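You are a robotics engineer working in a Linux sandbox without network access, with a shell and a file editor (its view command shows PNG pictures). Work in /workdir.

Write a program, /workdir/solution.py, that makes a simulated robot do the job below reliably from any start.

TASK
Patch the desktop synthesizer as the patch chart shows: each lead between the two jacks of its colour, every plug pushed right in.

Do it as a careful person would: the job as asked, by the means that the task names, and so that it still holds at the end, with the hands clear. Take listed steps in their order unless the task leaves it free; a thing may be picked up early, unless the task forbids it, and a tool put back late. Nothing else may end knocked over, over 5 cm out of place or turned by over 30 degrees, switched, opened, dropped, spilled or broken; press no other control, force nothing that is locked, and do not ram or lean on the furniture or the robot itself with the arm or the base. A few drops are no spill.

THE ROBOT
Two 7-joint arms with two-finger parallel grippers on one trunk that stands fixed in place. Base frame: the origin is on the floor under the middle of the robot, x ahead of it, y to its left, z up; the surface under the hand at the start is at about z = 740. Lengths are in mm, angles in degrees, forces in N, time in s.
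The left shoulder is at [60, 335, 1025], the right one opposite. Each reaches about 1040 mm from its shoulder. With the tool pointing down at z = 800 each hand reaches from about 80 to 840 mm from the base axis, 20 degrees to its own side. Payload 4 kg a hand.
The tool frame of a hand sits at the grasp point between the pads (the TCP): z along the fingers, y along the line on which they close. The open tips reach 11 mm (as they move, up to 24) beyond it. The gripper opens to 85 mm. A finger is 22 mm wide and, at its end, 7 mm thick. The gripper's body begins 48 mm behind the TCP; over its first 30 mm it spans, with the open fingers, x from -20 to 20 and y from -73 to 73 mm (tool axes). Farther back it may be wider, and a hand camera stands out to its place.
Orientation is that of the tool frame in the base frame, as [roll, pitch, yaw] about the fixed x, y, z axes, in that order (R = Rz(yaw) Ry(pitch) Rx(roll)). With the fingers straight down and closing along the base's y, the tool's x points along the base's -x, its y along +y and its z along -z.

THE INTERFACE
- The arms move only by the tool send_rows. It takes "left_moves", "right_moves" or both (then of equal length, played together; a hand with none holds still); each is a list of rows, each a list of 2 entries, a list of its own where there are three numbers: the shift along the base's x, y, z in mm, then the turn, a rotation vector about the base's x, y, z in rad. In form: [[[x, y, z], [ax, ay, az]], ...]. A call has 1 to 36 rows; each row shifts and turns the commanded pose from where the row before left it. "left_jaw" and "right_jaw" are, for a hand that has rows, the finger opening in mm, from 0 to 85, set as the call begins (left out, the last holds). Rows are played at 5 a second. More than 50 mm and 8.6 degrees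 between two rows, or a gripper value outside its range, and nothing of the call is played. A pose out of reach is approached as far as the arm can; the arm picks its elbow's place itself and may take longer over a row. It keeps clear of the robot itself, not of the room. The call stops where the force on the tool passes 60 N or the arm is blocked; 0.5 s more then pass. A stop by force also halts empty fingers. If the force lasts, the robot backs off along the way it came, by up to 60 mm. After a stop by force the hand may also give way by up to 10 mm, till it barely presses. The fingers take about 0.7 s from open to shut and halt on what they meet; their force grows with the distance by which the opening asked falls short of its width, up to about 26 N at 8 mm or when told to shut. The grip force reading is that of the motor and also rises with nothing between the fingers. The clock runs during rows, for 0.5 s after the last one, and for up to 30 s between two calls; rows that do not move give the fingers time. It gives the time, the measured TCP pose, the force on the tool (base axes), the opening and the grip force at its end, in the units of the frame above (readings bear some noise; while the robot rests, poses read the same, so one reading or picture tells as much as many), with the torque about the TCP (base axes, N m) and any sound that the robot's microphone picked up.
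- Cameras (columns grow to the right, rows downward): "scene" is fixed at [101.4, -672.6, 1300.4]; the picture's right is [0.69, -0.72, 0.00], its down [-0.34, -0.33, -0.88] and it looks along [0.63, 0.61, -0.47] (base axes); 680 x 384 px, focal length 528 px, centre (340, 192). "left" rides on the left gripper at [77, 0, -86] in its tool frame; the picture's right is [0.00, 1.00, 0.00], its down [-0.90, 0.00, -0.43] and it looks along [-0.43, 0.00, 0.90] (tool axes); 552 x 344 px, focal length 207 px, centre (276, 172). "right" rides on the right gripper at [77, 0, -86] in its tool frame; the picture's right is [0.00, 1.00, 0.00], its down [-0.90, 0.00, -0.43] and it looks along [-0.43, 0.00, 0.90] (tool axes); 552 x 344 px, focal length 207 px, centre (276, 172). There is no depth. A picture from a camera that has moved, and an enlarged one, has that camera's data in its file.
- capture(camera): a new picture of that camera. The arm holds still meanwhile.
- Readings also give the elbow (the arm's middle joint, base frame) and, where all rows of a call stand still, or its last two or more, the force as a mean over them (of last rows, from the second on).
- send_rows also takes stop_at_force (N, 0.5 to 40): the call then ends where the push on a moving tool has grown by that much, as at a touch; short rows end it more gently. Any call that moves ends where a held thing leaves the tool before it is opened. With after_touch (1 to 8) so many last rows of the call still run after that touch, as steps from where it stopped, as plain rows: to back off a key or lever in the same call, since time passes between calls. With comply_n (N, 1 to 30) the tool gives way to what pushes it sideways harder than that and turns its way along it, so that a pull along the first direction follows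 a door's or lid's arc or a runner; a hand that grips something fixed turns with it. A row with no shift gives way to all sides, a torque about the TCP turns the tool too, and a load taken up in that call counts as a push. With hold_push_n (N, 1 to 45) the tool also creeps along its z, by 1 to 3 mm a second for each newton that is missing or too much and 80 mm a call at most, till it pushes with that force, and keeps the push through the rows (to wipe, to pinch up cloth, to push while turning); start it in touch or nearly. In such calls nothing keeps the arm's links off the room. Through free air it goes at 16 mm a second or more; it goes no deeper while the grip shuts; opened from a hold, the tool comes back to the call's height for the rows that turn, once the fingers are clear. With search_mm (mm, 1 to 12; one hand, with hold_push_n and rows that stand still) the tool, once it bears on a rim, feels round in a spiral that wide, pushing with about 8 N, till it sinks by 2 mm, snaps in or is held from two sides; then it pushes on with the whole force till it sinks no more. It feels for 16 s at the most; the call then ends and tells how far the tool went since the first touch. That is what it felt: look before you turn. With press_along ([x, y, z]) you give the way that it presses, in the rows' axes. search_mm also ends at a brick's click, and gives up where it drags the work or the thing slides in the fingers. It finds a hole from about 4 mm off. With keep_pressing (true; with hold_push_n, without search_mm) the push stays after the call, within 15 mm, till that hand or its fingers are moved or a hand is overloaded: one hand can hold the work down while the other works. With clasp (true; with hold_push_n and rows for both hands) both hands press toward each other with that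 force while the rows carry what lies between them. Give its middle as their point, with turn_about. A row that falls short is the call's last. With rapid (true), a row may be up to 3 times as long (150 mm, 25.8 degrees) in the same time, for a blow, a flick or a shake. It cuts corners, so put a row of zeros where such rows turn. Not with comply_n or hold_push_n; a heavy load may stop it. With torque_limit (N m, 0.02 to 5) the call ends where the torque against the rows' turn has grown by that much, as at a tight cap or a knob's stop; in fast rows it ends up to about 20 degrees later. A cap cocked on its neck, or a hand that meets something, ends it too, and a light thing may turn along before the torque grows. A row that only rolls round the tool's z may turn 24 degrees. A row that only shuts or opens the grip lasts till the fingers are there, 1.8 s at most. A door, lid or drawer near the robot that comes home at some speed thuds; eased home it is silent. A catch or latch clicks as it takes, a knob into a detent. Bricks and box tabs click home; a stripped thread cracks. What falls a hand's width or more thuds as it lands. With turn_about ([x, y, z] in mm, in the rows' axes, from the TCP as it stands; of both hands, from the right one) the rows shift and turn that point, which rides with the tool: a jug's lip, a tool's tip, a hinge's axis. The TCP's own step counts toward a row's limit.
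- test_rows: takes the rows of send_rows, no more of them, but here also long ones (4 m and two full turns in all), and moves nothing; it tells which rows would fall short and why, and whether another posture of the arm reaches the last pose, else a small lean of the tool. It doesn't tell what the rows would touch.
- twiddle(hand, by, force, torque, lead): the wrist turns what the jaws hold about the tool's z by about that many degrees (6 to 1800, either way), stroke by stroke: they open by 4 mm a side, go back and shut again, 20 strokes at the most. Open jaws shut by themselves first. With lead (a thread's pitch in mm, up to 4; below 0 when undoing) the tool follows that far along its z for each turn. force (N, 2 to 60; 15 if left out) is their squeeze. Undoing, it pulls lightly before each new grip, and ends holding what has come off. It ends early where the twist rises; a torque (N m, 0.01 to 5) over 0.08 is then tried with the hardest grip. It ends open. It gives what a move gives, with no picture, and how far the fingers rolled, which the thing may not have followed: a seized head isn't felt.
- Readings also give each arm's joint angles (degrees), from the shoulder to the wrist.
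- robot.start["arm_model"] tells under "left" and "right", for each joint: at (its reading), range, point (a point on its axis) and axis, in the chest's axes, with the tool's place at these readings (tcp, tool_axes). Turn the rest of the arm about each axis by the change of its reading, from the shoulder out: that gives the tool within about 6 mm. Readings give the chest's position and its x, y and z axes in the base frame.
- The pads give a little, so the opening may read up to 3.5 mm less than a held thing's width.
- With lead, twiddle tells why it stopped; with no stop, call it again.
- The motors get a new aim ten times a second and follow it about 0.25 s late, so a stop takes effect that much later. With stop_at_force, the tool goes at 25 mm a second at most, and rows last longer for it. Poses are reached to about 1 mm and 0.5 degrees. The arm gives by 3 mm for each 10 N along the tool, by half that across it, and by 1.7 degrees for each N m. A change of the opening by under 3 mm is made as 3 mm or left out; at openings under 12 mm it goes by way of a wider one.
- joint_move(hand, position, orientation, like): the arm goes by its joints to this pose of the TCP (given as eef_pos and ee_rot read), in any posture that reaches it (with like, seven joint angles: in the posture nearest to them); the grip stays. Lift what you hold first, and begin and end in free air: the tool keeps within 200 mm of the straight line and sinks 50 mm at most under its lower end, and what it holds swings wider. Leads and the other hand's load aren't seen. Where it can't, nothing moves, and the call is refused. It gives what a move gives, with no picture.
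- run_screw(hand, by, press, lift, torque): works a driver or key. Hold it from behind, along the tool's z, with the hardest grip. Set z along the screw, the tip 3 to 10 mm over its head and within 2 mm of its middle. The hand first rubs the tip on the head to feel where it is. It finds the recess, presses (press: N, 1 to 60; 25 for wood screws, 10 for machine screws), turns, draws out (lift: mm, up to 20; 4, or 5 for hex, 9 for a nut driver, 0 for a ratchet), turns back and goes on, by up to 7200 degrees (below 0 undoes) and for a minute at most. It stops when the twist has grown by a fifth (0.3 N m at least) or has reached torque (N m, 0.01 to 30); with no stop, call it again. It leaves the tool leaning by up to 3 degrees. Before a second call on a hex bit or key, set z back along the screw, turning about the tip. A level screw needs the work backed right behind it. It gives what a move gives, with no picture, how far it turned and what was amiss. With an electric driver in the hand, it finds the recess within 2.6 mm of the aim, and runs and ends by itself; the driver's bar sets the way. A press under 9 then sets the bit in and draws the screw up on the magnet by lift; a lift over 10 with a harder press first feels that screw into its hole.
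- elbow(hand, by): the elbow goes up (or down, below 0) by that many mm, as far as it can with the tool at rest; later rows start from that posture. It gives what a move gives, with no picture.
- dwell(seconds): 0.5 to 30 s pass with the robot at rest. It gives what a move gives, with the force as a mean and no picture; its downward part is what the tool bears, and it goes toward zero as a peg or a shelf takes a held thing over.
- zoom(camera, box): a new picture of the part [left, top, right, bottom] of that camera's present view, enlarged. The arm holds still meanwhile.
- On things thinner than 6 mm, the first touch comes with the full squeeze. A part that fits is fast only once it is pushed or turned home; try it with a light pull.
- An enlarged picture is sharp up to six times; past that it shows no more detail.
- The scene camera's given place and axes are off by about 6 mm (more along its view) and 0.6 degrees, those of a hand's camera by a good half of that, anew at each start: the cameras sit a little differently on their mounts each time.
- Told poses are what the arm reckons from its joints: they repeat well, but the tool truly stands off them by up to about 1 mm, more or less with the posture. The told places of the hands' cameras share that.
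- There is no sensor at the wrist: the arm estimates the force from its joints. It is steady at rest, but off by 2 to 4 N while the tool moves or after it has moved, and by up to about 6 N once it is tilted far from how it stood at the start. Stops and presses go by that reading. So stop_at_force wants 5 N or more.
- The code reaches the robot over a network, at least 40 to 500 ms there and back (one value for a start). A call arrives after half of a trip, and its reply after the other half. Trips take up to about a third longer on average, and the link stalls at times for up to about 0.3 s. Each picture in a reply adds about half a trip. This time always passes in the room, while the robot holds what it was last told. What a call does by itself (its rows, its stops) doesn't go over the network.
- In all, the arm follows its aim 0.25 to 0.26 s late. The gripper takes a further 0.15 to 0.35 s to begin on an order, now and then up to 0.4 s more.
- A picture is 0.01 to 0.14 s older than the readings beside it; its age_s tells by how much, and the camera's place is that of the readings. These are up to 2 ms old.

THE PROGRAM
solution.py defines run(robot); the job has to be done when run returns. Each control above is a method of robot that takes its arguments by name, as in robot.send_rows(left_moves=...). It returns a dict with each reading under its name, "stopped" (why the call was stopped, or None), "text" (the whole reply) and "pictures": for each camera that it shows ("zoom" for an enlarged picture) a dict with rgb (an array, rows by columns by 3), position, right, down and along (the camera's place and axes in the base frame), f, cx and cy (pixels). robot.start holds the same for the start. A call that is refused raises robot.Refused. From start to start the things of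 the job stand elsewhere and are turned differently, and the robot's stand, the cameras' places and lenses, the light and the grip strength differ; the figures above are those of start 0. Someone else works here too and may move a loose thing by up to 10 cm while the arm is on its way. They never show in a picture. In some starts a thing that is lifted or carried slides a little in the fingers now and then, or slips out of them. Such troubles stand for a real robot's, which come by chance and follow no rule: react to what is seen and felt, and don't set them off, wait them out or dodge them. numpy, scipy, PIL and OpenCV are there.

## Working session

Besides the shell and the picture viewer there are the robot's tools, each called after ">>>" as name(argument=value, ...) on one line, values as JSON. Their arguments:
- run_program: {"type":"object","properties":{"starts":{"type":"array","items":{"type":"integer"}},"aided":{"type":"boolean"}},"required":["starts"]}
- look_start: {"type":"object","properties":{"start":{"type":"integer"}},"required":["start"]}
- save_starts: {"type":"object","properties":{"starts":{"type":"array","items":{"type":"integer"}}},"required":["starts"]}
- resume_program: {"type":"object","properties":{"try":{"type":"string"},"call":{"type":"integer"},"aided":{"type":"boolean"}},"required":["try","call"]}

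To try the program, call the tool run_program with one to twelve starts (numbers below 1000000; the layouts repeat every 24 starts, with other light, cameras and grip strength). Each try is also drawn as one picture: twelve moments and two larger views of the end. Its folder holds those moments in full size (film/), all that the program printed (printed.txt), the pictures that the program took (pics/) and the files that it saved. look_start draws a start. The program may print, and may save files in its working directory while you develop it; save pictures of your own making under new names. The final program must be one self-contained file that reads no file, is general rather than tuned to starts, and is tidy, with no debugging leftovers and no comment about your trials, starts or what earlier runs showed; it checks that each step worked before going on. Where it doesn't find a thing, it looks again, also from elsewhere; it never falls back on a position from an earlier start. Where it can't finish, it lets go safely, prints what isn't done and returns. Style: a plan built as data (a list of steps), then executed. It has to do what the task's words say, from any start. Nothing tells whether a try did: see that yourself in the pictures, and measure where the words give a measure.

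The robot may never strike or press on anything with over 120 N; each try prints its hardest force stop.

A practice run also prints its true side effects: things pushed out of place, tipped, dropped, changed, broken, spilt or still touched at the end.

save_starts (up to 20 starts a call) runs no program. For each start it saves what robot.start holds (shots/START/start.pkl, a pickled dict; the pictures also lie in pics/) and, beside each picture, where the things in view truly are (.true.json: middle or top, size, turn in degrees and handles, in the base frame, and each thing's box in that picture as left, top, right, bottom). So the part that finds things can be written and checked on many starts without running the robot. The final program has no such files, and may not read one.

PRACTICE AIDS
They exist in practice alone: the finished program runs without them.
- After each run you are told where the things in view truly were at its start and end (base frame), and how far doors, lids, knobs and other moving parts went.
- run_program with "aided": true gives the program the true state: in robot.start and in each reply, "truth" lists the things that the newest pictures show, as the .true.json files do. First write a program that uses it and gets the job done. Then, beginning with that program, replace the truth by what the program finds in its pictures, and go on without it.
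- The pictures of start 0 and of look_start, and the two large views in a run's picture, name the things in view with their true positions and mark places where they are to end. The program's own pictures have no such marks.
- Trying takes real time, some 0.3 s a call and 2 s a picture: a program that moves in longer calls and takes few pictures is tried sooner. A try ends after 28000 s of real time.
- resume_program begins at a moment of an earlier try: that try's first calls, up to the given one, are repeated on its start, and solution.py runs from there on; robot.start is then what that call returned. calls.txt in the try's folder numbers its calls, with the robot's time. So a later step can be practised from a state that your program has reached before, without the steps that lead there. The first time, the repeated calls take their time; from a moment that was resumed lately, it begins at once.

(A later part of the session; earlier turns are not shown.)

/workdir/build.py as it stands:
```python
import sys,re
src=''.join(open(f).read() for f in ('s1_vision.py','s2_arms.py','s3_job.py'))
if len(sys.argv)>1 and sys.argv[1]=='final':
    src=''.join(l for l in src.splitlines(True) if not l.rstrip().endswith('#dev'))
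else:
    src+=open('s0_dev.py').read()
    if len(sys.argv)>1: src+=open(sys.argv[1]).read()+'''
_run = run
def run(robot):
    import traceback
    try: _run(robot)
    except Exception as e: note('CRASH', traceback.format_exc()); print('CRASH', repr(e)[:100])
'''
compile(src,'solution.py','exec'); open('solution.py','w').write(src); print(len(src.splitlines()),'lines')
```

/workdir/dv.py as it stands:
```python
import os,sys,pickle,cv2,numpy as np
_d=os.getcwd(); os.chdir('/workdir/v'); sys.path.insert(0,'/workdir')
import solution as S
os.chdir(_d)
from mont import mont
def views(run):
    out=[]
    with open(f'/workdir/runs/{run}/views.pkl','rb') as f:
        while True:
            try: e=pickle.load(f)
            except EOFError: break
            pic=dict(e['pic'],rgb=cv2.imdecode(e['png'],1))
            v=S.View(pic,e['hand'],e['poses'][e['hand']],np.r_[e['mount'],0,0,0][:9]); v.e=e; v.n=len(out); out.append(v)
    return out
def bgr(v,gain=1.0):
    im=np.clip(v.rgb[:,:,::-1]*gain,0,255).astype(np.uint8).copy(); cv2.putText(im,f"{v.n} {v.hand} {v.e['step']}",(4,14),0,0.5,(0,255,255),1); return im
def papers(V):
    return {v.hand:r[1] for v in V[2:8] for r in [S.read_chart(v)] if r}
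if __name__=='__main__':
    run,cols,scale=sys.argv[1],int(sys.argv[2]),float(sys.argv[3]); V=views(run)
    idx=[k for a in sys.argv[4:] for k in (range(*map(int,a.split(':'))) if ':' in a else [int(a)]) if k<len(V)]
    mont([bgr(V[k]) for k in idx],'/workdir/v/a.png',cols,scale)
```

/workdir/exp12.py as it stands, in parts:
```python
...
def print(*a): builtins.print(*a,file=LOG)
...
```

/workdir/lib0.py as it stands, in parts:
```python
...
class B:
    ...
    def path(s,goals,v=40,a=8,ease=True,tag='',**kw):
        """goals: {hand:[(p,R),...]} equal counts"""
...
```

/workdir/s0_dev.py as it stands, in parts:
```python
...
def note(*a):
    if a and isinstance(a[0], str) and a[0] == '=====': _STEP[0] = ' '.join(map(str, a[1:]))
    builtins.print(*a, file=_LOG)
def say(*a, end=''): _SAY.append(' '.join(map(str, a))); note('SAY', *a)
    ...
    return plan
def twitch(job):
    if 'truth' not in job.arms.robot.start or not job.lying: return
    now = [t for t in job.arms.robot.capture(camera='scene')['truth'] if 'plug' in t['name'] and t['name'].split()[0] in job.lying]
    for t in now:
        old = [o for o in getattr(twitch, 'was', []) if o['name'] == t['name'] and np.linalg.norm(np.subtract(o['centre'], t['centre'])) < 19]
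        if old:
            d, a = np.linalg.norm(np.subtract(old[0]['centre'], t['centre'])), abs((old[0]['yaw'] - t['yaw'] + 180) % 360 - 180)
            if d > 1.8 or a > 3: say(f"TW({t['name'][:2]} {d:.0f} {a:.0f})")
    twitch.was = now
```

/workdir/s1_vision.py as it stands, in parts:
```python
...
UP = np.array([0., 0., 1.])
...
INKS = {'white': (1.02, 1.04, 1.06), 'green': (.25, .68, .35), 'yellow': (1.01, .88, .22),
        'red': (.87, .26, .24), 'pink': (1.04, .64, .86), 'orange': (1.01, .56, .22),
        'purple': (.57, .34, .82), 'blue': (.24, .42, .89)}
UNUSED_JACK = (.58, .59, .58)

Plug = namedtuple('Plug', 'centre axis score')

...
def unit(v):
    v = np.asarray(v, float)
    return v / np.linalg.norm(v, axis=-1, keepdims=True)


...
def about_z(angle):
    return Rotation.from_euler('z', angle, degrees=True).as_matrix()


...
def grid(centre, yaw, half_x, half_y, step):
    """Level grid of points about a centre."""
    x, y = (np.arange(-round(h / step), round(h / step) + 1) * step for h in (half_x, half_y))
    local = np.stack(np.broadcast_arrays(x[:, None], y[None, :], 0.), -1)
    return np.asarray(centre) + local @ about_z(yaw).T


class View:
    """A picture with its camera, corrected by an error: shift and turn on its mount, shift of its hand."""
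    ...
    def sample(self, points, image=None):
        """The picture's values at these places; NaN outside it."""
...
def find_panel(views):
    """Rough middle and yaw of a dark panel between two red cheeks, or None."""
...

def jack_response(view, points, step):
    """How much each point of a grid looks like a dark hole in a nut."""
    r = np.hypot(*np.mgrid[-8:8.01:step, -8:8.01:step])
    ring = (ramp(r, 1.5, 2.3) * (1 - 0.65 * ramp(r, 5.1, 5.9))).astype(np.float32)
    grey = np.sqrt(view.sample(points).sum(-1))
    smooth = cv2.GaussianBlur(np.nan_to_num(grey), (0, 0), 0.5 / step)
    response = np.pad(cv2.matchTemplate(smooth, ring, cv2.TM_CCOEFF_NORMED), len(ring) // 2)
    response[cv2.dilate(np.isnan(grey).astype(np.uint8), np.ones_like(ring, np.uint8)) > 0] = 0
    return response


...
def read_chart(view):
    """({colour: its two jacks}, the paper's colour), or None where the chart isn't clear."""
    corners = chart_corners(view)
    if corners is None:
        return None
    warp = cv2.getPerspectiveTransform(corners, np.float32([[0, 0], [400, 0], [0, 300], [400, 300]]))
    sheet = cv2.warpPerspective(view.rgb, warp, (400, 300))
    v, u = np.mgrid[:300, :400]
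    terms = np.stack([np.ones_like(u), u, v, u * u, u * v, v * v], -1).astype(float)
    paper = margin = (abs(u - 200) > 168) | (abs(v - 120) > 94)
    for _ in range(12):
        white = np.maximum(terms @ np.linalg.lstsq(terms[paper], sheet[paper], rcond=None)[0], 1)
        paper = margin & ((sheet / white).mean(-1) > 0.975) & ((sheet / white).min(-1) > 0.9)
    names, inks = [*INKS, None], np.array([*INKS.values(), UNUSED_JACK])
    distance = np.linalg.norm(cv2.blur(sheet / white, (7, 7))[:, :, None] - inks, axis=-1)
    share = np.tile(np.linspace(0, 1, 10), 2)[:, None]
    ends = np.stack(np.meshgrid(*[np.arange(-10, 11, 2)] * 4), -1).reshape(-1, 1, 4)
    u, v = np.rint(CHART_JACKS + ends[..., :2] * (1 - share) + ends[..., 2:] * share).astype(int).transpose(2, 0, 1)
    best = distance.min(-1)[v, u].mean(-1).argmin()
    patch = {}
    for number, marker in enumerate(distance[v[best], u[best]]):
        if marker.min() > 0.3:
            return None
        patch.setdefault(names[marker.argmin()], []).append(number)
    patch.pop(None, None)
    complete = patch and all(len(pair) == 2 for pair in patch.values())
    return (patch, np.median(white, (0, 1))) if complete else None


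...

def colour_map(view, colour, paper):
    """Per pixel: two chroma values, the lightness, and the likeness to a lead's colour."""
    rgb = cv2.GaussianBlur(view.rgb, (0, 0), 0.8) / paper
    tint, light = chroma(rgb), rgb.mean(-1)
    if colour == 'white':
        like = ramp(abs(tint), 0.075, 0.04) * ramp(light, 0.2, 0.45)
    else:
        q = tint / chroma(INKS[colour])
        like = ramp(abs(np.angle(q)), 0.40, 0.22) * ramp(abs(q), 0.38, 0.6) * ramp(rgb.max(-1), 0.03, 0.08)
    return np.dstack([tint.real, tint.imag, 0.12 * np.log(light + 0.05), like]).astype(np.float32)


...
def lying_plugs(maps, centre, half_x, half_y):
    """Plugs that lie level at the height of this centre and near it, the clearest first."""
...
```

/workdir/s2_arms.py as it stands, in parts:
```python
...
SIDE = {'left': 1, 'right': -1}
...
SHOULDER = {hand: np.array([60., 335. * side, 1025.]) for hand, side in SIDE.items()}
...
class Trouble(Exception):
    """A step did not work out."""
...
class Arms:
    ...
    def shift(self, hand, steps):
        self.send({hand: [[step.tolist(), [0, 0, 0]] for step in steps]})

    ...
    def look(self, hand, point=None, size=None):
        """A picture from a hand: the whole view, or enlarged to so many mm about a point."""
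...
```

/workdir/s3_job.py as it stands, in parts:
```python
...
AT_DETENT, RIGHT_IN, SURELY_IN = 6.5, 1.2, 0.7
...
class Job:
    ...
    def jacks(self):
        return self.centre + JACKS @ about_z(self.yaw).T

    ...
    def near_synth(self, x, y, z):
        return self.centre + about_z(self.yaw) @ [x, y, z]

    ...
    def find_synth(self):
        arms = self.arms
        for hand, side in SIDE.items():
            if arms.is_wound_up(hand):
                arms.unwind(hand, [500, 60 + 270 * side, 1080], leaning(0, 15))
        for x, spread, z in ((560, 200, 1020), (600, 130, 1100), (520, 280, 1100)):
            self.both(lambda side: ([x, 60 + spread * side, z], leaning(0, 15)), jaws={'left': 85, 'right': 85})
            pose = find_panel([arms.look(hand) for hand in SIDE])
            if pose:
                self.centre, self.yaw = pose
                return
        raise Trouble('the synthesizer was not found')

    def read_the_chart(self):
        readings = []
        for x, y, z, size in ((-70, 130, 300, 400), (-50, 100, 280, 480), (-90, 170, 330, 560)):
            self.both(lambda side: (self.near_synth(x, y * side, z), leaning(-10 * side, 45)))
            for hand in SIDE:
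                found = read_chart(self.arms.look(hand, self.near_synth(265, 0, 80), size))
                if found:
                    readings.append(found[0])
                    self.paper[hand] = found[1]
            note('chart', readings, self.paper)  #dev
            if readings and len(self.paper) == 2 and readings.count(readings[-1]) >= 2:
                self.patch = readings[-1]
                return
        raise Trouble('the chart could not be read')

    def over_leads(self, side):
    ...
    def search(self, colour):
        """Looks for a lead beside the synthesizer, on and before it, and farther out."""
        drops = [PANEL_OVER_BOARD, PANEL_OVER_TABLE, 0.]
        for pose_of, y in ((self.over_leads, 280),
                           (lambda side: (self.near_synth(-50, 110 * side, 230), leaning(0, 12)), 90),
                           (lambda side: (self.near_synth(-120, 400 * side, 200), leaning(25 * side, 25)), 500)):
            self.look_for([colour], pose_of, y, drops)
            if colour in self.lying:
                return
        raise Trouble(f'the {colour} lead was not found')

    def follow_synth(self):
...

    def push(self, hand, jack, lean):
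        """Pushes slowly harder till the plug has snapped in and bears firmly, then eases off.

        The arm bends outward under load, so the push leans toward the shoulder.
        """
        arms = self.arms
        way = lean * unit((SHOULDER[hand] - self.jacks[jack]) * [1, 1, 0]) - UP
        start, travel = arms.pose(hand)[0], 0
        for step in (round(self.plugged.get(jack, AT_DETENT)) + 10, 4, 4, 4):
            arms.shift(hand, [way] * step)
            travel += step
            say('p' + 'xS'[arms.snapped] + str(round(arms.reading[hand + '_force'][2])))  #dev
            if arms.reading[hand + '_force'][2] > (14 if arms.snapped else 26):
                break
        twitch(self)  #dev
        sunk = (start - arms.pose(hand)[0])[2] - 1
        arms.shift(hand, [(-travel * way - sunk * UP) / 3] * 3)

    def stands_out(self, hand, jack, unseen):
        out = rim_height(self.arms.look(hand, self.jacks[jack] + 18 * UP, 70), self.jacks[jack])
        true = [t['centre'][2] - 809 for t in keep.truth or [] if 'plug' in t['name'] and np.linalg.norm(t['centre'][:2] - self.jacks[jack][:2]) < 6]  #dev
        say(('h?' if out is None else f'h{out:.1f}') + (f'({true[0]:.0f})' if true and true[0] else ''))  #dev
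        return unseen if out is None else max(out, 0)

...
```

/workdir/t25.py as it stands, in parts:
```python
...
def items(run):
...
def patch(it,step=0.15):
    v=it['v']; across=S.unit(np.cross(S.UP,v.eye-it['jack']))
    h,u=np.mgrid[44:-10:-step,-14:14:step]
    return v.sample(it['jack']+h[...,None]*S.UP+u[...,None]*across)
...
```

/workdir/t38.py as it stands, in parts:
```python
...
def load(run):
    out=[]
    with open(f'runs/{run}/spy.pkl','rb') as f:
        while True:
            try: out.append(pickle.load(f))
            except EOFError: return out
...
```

View /workdir/v/a.png

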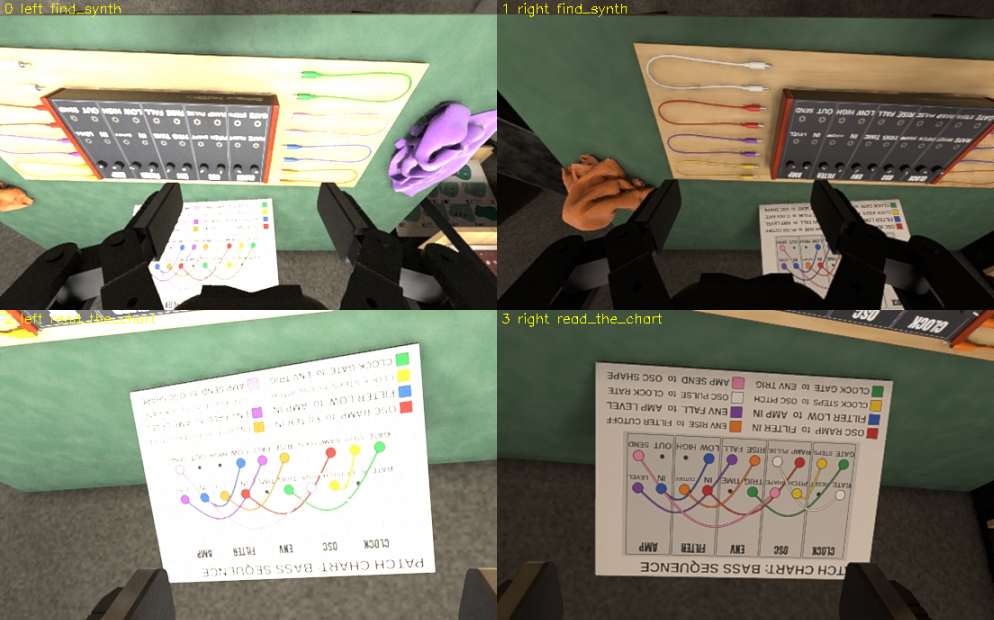

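```bash
cd /workdir; python3 - <<'E'
import glob,re,numpy as np
P={}
for f in sorted(glob.glob('runs/*/log.txt')):
    s=int(f.split('start')[1].split('/')[0])
    L=[l for l in open(f) if l.startswith('chart')]
    if not L: continue
    for h,v in re.findall(r"'(left|right)': array\(\[([^\]]*)\]",L[-1]): P[s,h]=np.array([float(x) for x in v.split(',')])
print(len(P)); print(sorted((round(v.max()),s,h[0]) for (s,h),v in P.items()))
E
ls shots | wc -l; ls shots | tr '\n' ' '
```

```text
83
[(152, 27, 'r'), (158, 95, 'l'), (163, 27, 'l'), (172, 95, 'r'), (173, 128, 'r'), (173, 134, 'l'), (174, 146, 'r'), (175, 3, 'r'), (176, 105, 'l'), (177, 8, 'r'), (179, 17, 'l'), (179, 32, 'l'), (180, 5, 'r'), (180, 135, 'r'), (182, 1, 'l'), (182, 134, 'r'), (183, 61, 'r'), (184, 5, 'l'), (184, 10, 'r'), (184, 32, 'r'), (187, 4, 'r'), (188, 99, 'l'), (189, 102, 'l'), (189, 105, 'r'), (190, 26, 'l'), (192, 132, 'r'), (192, 146, 'l'), (194, 1, 'r'), (194, 77, 'l'), (196, 106, 'r'), (196, 124, 'r'), (197, 131, 'l'), (197, 135, 'l'), (198, 61, 'l'), (198, 103, 'l'), (198, 137, 'r'), (199, 96, 'r'), (199, 101, 'l'), (199, 128, 'l'), (200, 77, 'r'), (200, 100, 'l'), (200, 122, 'r'), (200, 133, 'r'), (201, 10, 'l'), (202, 98, 'r'), (202, 100, 'r'), (203, 3, 'l'), (203, 122, 'l'), (204, 126, 'l'), (206, 0, 'l'), (206, 2, 'r'), (206, 22, 'l'), (206, 101, 'r'), (207, 2, 'l'), (207, 50, 'r'), (209, 133, 'l'), (209, 143, 'l'), (210, 50, 'l'), (211, 8, 'l'), (211, 26, 'r'), (212, 4, 'l'), (212, 23, 'r'), (213, 0, 'r'), (213, 42, 'l'), (213, 106, 'l'), (213, 131, 'r'), (214, 17, 'r'), (214, 42, 'r'), (214, 98, 'l'), (214, 126, 'r'), (216, 7, 'l'), (218, 103, 'r'), (218, 124, 'l'), (219, 96, 'l'), (220, 132, 'l'), (221, 23, 'l'), (221, 97, 'r'), (224, 97, 'l'), (225, 99, 'r'), (225, 143, 'r'), (231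, 7, 'r'), (235, 102, 'r'), (247, 22, 'r')]
24
0 1 10 11 12 13 14 15 16 17 18 19 2 20 21 22 23 3 4 5 6 7 8 9 
```

```bash
cd /workdir; python3 - <<'E'
import json,glob
for s in range(24):
    f=glob.glob(f'shots/{s}/pics/*scene*.true.json')[0]
    T=json.load(open(f)); T=T if isinstance(T,list) else T.get('things',T)
    if s==2: print([t for t in T if 'plug' not in t['name']][:4], [t for t in T if 'plug' in t['name']][0])
    o=[(t['name'][:5],[round(c) for c in (t.get('centre') or t.get('top'))],t.get('yaw')) for t in T if 'plug' not in t['name'] and 'lead' not in t['name']]
    print(s,'*' if s in (2,6) else '+' if s in (0,10,23) else ' ',o[:2],[(int(t['yaw']),t.get('tilt')) for t in T if 'plug' in t['name']][:4])
E
```

```text
0 + [] [(-178, 90), (0, 90), (178, 90), (2, 90)]
1   [] [(-179, 90), (-1, 90), (178, 90), (1, 90)]
[{'name': 'red synth lead', 'centre': [651.0, -215.0, 756.0], 'corners': [[635.0, -285.0, 756.0], [664.0, -287.0, 756.0], [673.0, -131.0, 759.0], [635.0, -130.0, 759.0]], 'top_z': 759.0, 'box': [414, 162, 460, 188]}, {'name': 'blue synth lead', 'centre': [748.0, 475.0, 756.0], 'corners': [[764.0, 391.0, 759.0], [764.0, 546.0, 756.0], [735.0, 547.0, 756.0], [726.0, 392.0, 759.0]], 'top_z': 759.0, 'box': [140, 268, 228, 324]}, {'name': 'yellow synth lead', 'centre': [803.0, -219.0, 756.0], 'corners': [[787.0, -290.0, 756.0], [816.0, -291.0, 756.0], [825.0, -136.0, 759.0], [787.0, -134.0, 759.0]], 'top_z': 759.0, 'box': [369, 143, 414, 166]}, {'name': 'green synth lead', 'centre': [596.0, 480.0, 756.0], 'corners': [[612.0, 395.0, 759.0], [612.0, 551.0, 756.0], [583.0, 552.0, 756.0], [575.0, 396.0, 759.0]], 'top_z': 759.0, 'box': [185, 310, 279, 379]}] {'name': 'red patch plug', 'centre': [635.0, -106.0, 760.0], 'size': [12.0, 12.0, 48.0], 'yaw': 180.0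, 'tilt': 90, 'foot_top_z': [754.0, 766.0]}
2 * [] [(180, 90), (-2, 90), (176, 90), (0, 90)]
3   [] [(-179, 90), (-1, 90), (177, 90), (1, 90)]
4   [] [(-179, 90), (-1, 90), (177, 90), (1, 90)]
5   [] [(-179, 90), (-1, 90), (178, 90), (1, 90)]
6 * [] [(-178, 90), (0, 90), (178, 90), (2, 90)]
7   [] [(-178, 90), (0, 90), (178, 90), (2, 90)]
8   [] [(179, 90), (-3, 90), (175, 90), (-1, 90)]
9   [] [(-179, 90), (-1, 90), (179, 90), (1, 90)]
10 + [] [(-178, 90), (0, 90), (178, 90), (2, 90)]
11   [] [(-176, 90), (1, 90), (180, 90), (4, 90)]
12   [] [(-178, 90), (0, 90), (178, 90), (2, 90)]
13   [] [(-178, 90), (0, 90), (179, 90), (2, 90)]
14   [] [(-178, 90), (0, 90), (178, 90), (2, 90)]
15   [] [(-177, 90), (1, 90), (179, 90), (3, 90)]
16   [] [(-179, 90), (-1, 90), (178, 90), (1, 90)]
17   [] [(179, 90), (-3, 90), (176, 90), (-1, 90)]
18   [] [(-177, 90), (1, 90), (179, 90), (3, 90)]
19   [] [(180, 90), (-3, 90), (176, 90), (0, 90)]
20   [] [(-176, 90), (2, 90), (-180, 90), (4, 90)]
21   [] [(-177, 90), (1, 90), (179, 90), (3, 90)]
22   [] [(-180, 90), (-2, 90), (176, 90), (0, 90)]
23 + [] [(-179, 90), (-1, 90), (178, 90), (1, 90)]
```

```bash
cd /workdir; python3 build.py; cat > t42.py <<'E'
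from dv import *
import glob
seen=set(); R=[]
def first(run,n):
    out=[]
    with open(f'/workdir/runs/{run}/views.pkl','rb') as f:
        for _ in range(n):
            try: e=pickle.load(f)
            except EOFError: break
            pic=dict(e['pic'],rgb=cv2.imdecode(e['png'],1))
            v=S.View(pic,e['hand'],e['poses'][e['hand']],np.r_[e['mount'],0,0,0][:9]); v.e=e; out.append(v)
    return out
for d in sorted(glob.glob('runs/0[23]*_start*'))[::-1]:
    s=int(d.split('start')[1])
    if s in seen or not os.path.exists(d+'/views.pkl'): continue
    V=first(d[5:],4)
    if len(V)<4 or V[0].e.get('step')!='find_synth': continue
    seen.add(s)
    pose=S.find_panel(V[:2]); P={v.hand:r[1] for v in V[2:4] for r in [S.read_chart(v)] if r}
    pan={v.hand:np.nanmedian(v.sample(S.grid(pose[0],pose[1],70,160,4.)),(0,1)) for v in V[:2]}
    if s==137: print(137,pan,P)
    if len(P)==2:
        R.append([P[h]/pan[h] for h in ('left','right')])
R=np.array(R); print(len(R)); K=R.reshape(-1,3); print('K',K.mean(0),'bright sd',np.log(K.mean(1)).std(),'chroma sd',(K/K.mean(1,keepdims=True)).std(0),np.abs(K/K.mean(1,keepdims=True)-(K/K.mean(1,keepdims=True)).mean(0)).max(0))
Q=R[:,0]/R[:,1]; print('LR bright',np.log(Q.mean(1)).std(),'chroma',(Q/Q.mean(1,keepdims=True)).std(0),np.abs(Q/Q.mean(1,keepdims=True)-1).max(0))
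E
python3 t42.py
```

```text
1264 lines
137 {'left': array([138.03, 136.71, 138.31], dtype=float32), 'right': array([62.81, 58.56, 57.81], dtype=float32)} {'right': array([191.9 , 174.09, 157.14])}
38
K [3.22 3.09 2.82] bright sd 0.08986456456699227 chroma sd [0.01 0.   0.01] [0.03 0.   0.03]
LR bright 0.12447755937621915 chroma [0.01 0.   0.01] [0.02 0.01 0.03]
```

```bash
cd /workdir; cp s1_vision.py bak_s1_049.py; cp s3_job.py bak_s3_049.py; cp s2_arms.py bak_s2_049.py; python3 - <<'E'
s=open('s1_vision.py').read()
s=s.replace('''UNUSED_JACK = (.58, .59, .58)
''','''UNUSED_JACK = (.58, .59, .58)
PAPER_OVER_PANEL = np.array([3.22, 3.09, 2.82])
''')
s=s.replace('''def jack_response(view, points, step):''','''def paper_colour(view, centre, yaw):
    """What white paper is to this camera, judged by the dark panel, which is never overexposed."""
    rgb = view.sample(grid(centre, yaw, 70, 160, 4.)).reshape(-1, 3)
    rgb = rgb[~np.isnan(rgb).any(-1)]
    return PAPER_OVER_PANEL * np.median(rgb, 0) if len(rgb) > 300 else None


def jack_response(view, points, step):''')
s=s.replace('''    """({colour: its two jacks}, the paper's colour), or None where the chart isn't clear."""''','''    """{colour: its two jacks}, or None where the chart isn't clear."""''')
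s=s.replace('''    complete = patch and all(len(pair) == 2 for pair in patch.values())
    return (patch, np.median(white, (0, 1))) if complete else None
''','''    return patch if patch and all(len(pair) == 2 for pair in patch.values()) else None
''')
s=s.replace('''def colour_map(view, colour, paper):
    """Per pixel: two chroma values, the lightness, and the likeness to a lead's colour."""
    rgb = cv2.GaussianBlur(view.rgb, (0, 0), 0.8) / paper
    tint''','''def unclipped(view, ink, paper):
    """The picture relative to the paper, with overexposed channels raised to what this ink would give."""
    rgb = cv2.GaussianBlur(view.rgb, (0, 0), 0.8)
    sound, rgb = rgb < 245, rgb / paper
    shade = ((rgb * sound).sum(-1) / ((ink * sound).sum(-1) + 1e-6))[..., None]
    return np.where(sound | (shade > 1.3), rgb, np.maximum(rgb, shade * ink))


def colour_map(view, colour, paper):
    """Per pixel: two chroma values, the lightness, and the likeness to a lead's colour."""
    rgb = unclipped(view, np.array(INKS[colour]), paper)
    tint''')
open('s1_vision.py','w').write(s)
s=open('s3_job.py').read()
s=s.replace('''            pose = find_panel([arms.look(hand) for hand in SIDE])
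            if pose:
                self.centre, self.yaw = pose
                return
''','''            views = [arms.look(hand) for hand in SIDE]
            pose = find_panel(views)
            papers = [paper_colour(view, *pose) for view in views] if pose else [None]
            if all(paper is not None for paper in papers):
                (self.centre, self.yaw), self.paper = pose, dict(zip(SIDE, papers))
                return
''')
s=s.replace('''                found = read_chart(self.arms.look(hand, self.near_synth(265, 0, 80), size))
                if found:
                    readings.append(found[0])
                    self.paper[hand] = found[1]
            note('chart', readings, self.paper)  #dev
            if readings and len(self.paper) == 2 and readings.count(readings[-1]) >= 2:
                self.patch = readings[-1]
                return
        raise Trouble('the chart could not be read')
''','''                reading = read_chart(self.arms.look(hand, self.near_synth(265, 0, 80), size))
                note('chart', reading, self.paper)  #dev
                if reading and reading in readings:
                    self.patch = reading
                    return
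                readings.append(reading)
        raise Trouble('the chart could not be read')
''')
a=s.index('    def push(self'); b=s.index('    def stands_out')
s=s[:a]+'''    def push(self, hand, jack, lean):
        """Pushes a plug home in one short stroke, and once more and harder if it has not snapped in.

        The arm bends outward under load, so the push leans toward the shoulder.
        """
        arms = self.arms
        way = lean * unit((SHOULDER[hand] - self.jacks[jack]) * [1, 1, 0]) - UP
        out = 0 if arms.snapped else self.plugged.get(jack, AT_DETENT)
        for travel, sinking in ((out + 13, out), (21, 0)):
            arms.shift(hand, [way * travel / 4] * 4 + [0 * UP] + [(-way * travel - sinking * UP) / 2] * 2)
            say('p' + 'xS'[arms.snapped] + str(round(arms.reading[hand + '_force'][2])))  #dev
            if arms.snapped:
                return
        arms.shift(hand, [out * UP])

'''+s[b:]
s=s.replace('''            if colour in self.lying:
                return
        raise Trouble(f'the {colour} lead was not found')''','''            if colour in self.lying:
                return
        self.setbacks[colour] += 2
        raise Trouble(f'the {colour} lead was not found')''')
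open('s3_job.py','w').write(s)
s=open('s0_dev.py').read()
s=s[:s.index('def twitch')].replace('4200','3400')
open('s0_dev.py','w').write(s)
E
python3 build.py; cat > t43.py <<'E'
from t42b import *
import importlib.util,sys
seen=set(); out=[]
for d in sorted(glob.glob('runs/0[23]*_start*'))[::-1]:
    s=int(d.split('start')[1])
    if s in seen or not os.path.exists(d+'/views.pkl'): continue
    V=first(d[5:],16)
    L=[v for v in V if v.e.get('step')=='find_leads']
    if len(L)<2 or V[0].e.get('step')!='find_synth': continue
    seen.add(s)
    if len(seen)%int(sys.argv[1]): continue
    pose=S.find_panel(V[:2]); P={v.hand:S.paper_colour(v,*pose) for v in V[:2]}
    with open(d+'/states.pkl','rb') as f:
        for _ in range(5): n,st,*_r=pickle.load(f)
    c,yaw=st['centre'],st['yaw']; line=[]
    for col,old in st['lying'].items():
        found=[p for v in L for p in S.lying_plugs([(v,S.colour_map(v,col,P[v.hand]))],c+S.about_z(yaw)@[0,280*S.SIDE[v.hand],6-46],210,130)]
        found=sorted(found,key=lambda p:-p.score)
        ds=[min([(np.linalg.norm(p.centre-o[1]),p.score-o[3]) for p in found[:2]],default=(99,0)) for o in old]
        if len(found)!=2 or max(a for a,b in ds)>0.7 or min(b for a,b in ds)<-0.05: line.append((col,len(found),np.round(ds,2).tolist(),[round(p.score,2) for p in found]))
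    print(s,line)
E
sed -n 1,13p t42.py > t42b.py; time python3 t43.py 2
```

```text
1268 linesTraceback (most recent call last):
  File "/workdir/t43.py", line 1, in <module>
    from t42b import *
  File "/workdir/t42b.py", line 13
    for d in sorted(glob.glob('runs/0[23]*_start*'))[::-1]:
                                                           ^
IndentationError: expected an indented block after 'for' statement on line 13

real	0m0.069s
user	0m0.054s
sys	0m0.012s
```

```bash
cd /workdir; sed -n 1,12p t42.py > t42b.py; time python3 t43.py 2
```

```text
135 [('red', 5, [[0.01, -0.0], [0.03, -0.0]], [0.82, 0.81, 0.56, 0.55, 0.42]), ('white', 6, [[0.01, 0.0], [0.0, 0.0]], [0.69, 0.67, 0.37, 0.35, 0.34, 0.31]), ('orange', 4, [[0.01, 0.0], [0.01, 0.0]], [0.78, 0.76, 0.38, 0.33])]
132 [('red', 6, [[0.01, -0.0], [0.01, -0.0]], [0.81, 0.81, 0.59, 0.47, 0.45, 0.4]), ('white', 6, [[0.0, -0.0], [0.01, -0.0]], [0.67, 0.65, 0.36, 0.35, 0.34, 0.33]), ('orange', 4, [[0.15, 0.02], [0.22, 0.04]], [0.78, 0.78, 0.39, 0.33]), ('pink', 2, [[0.94, 0.1], [1.04, 0.12]], [0.65, 0.64])]
126 [('red', 5, [[0.06, 0.0], [0.02, 0.0]], [0.81, 0.81, 0.54, 0.44, 0.37]), ('white', 8, [[0.01, -0.0], [0.01, -0.0]], [0.66, 0.65, 0.34, 0.34, 0.33, 0.33, 0.31, 0.31]), ('orange', 4, [[0.01, 0.0], [0.01, 0.0]], [0.76, 0.75, 0.36, 0.32])]
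122 [('red', 6, [[0.03, -0.01], [0.03, -0.01]], [0.8, 0.8, 0.62, 0.49, 0.45, 0.34]), ('white', 6, [[0.0, 0.0], [0.0, 0.0]], [0.68, 0.66, 0.37, 0.35, 0.33, 0.31]), ('orange', 4, [[0.01, 0.0], [0.05, -0.0]], [0.78, 0.76, 0.44, 0.3])]
134 [('red', 5, [[0.02, -0.0], [0.01, -0.0]], [0.81, 0.81, 0.59, 0.55, 0.46]), ('white', 8, [[0.01, 0.0], [0.01, -0.0]], [0.66, 0.63, 0.36, 0.36, 0.33, 0.33, 0.32, 0.32]), ('orange', 6, [[0.01, 0.0], [0.01, 0.0]], [0.79, 0.76, 0.47, 0.4, 0.36, 0.33])]Traceback (most recent call last):
  File "/workdir/t43.py", line 14, in <module>
    for _ in range(5): n,st,*_r=pickle.load(f)
                                ~~~~~~~~~~~^^^
EOFError: Ran out of input

real	0m50.881s
user	0m50.871s
sys	0m0.400s
```

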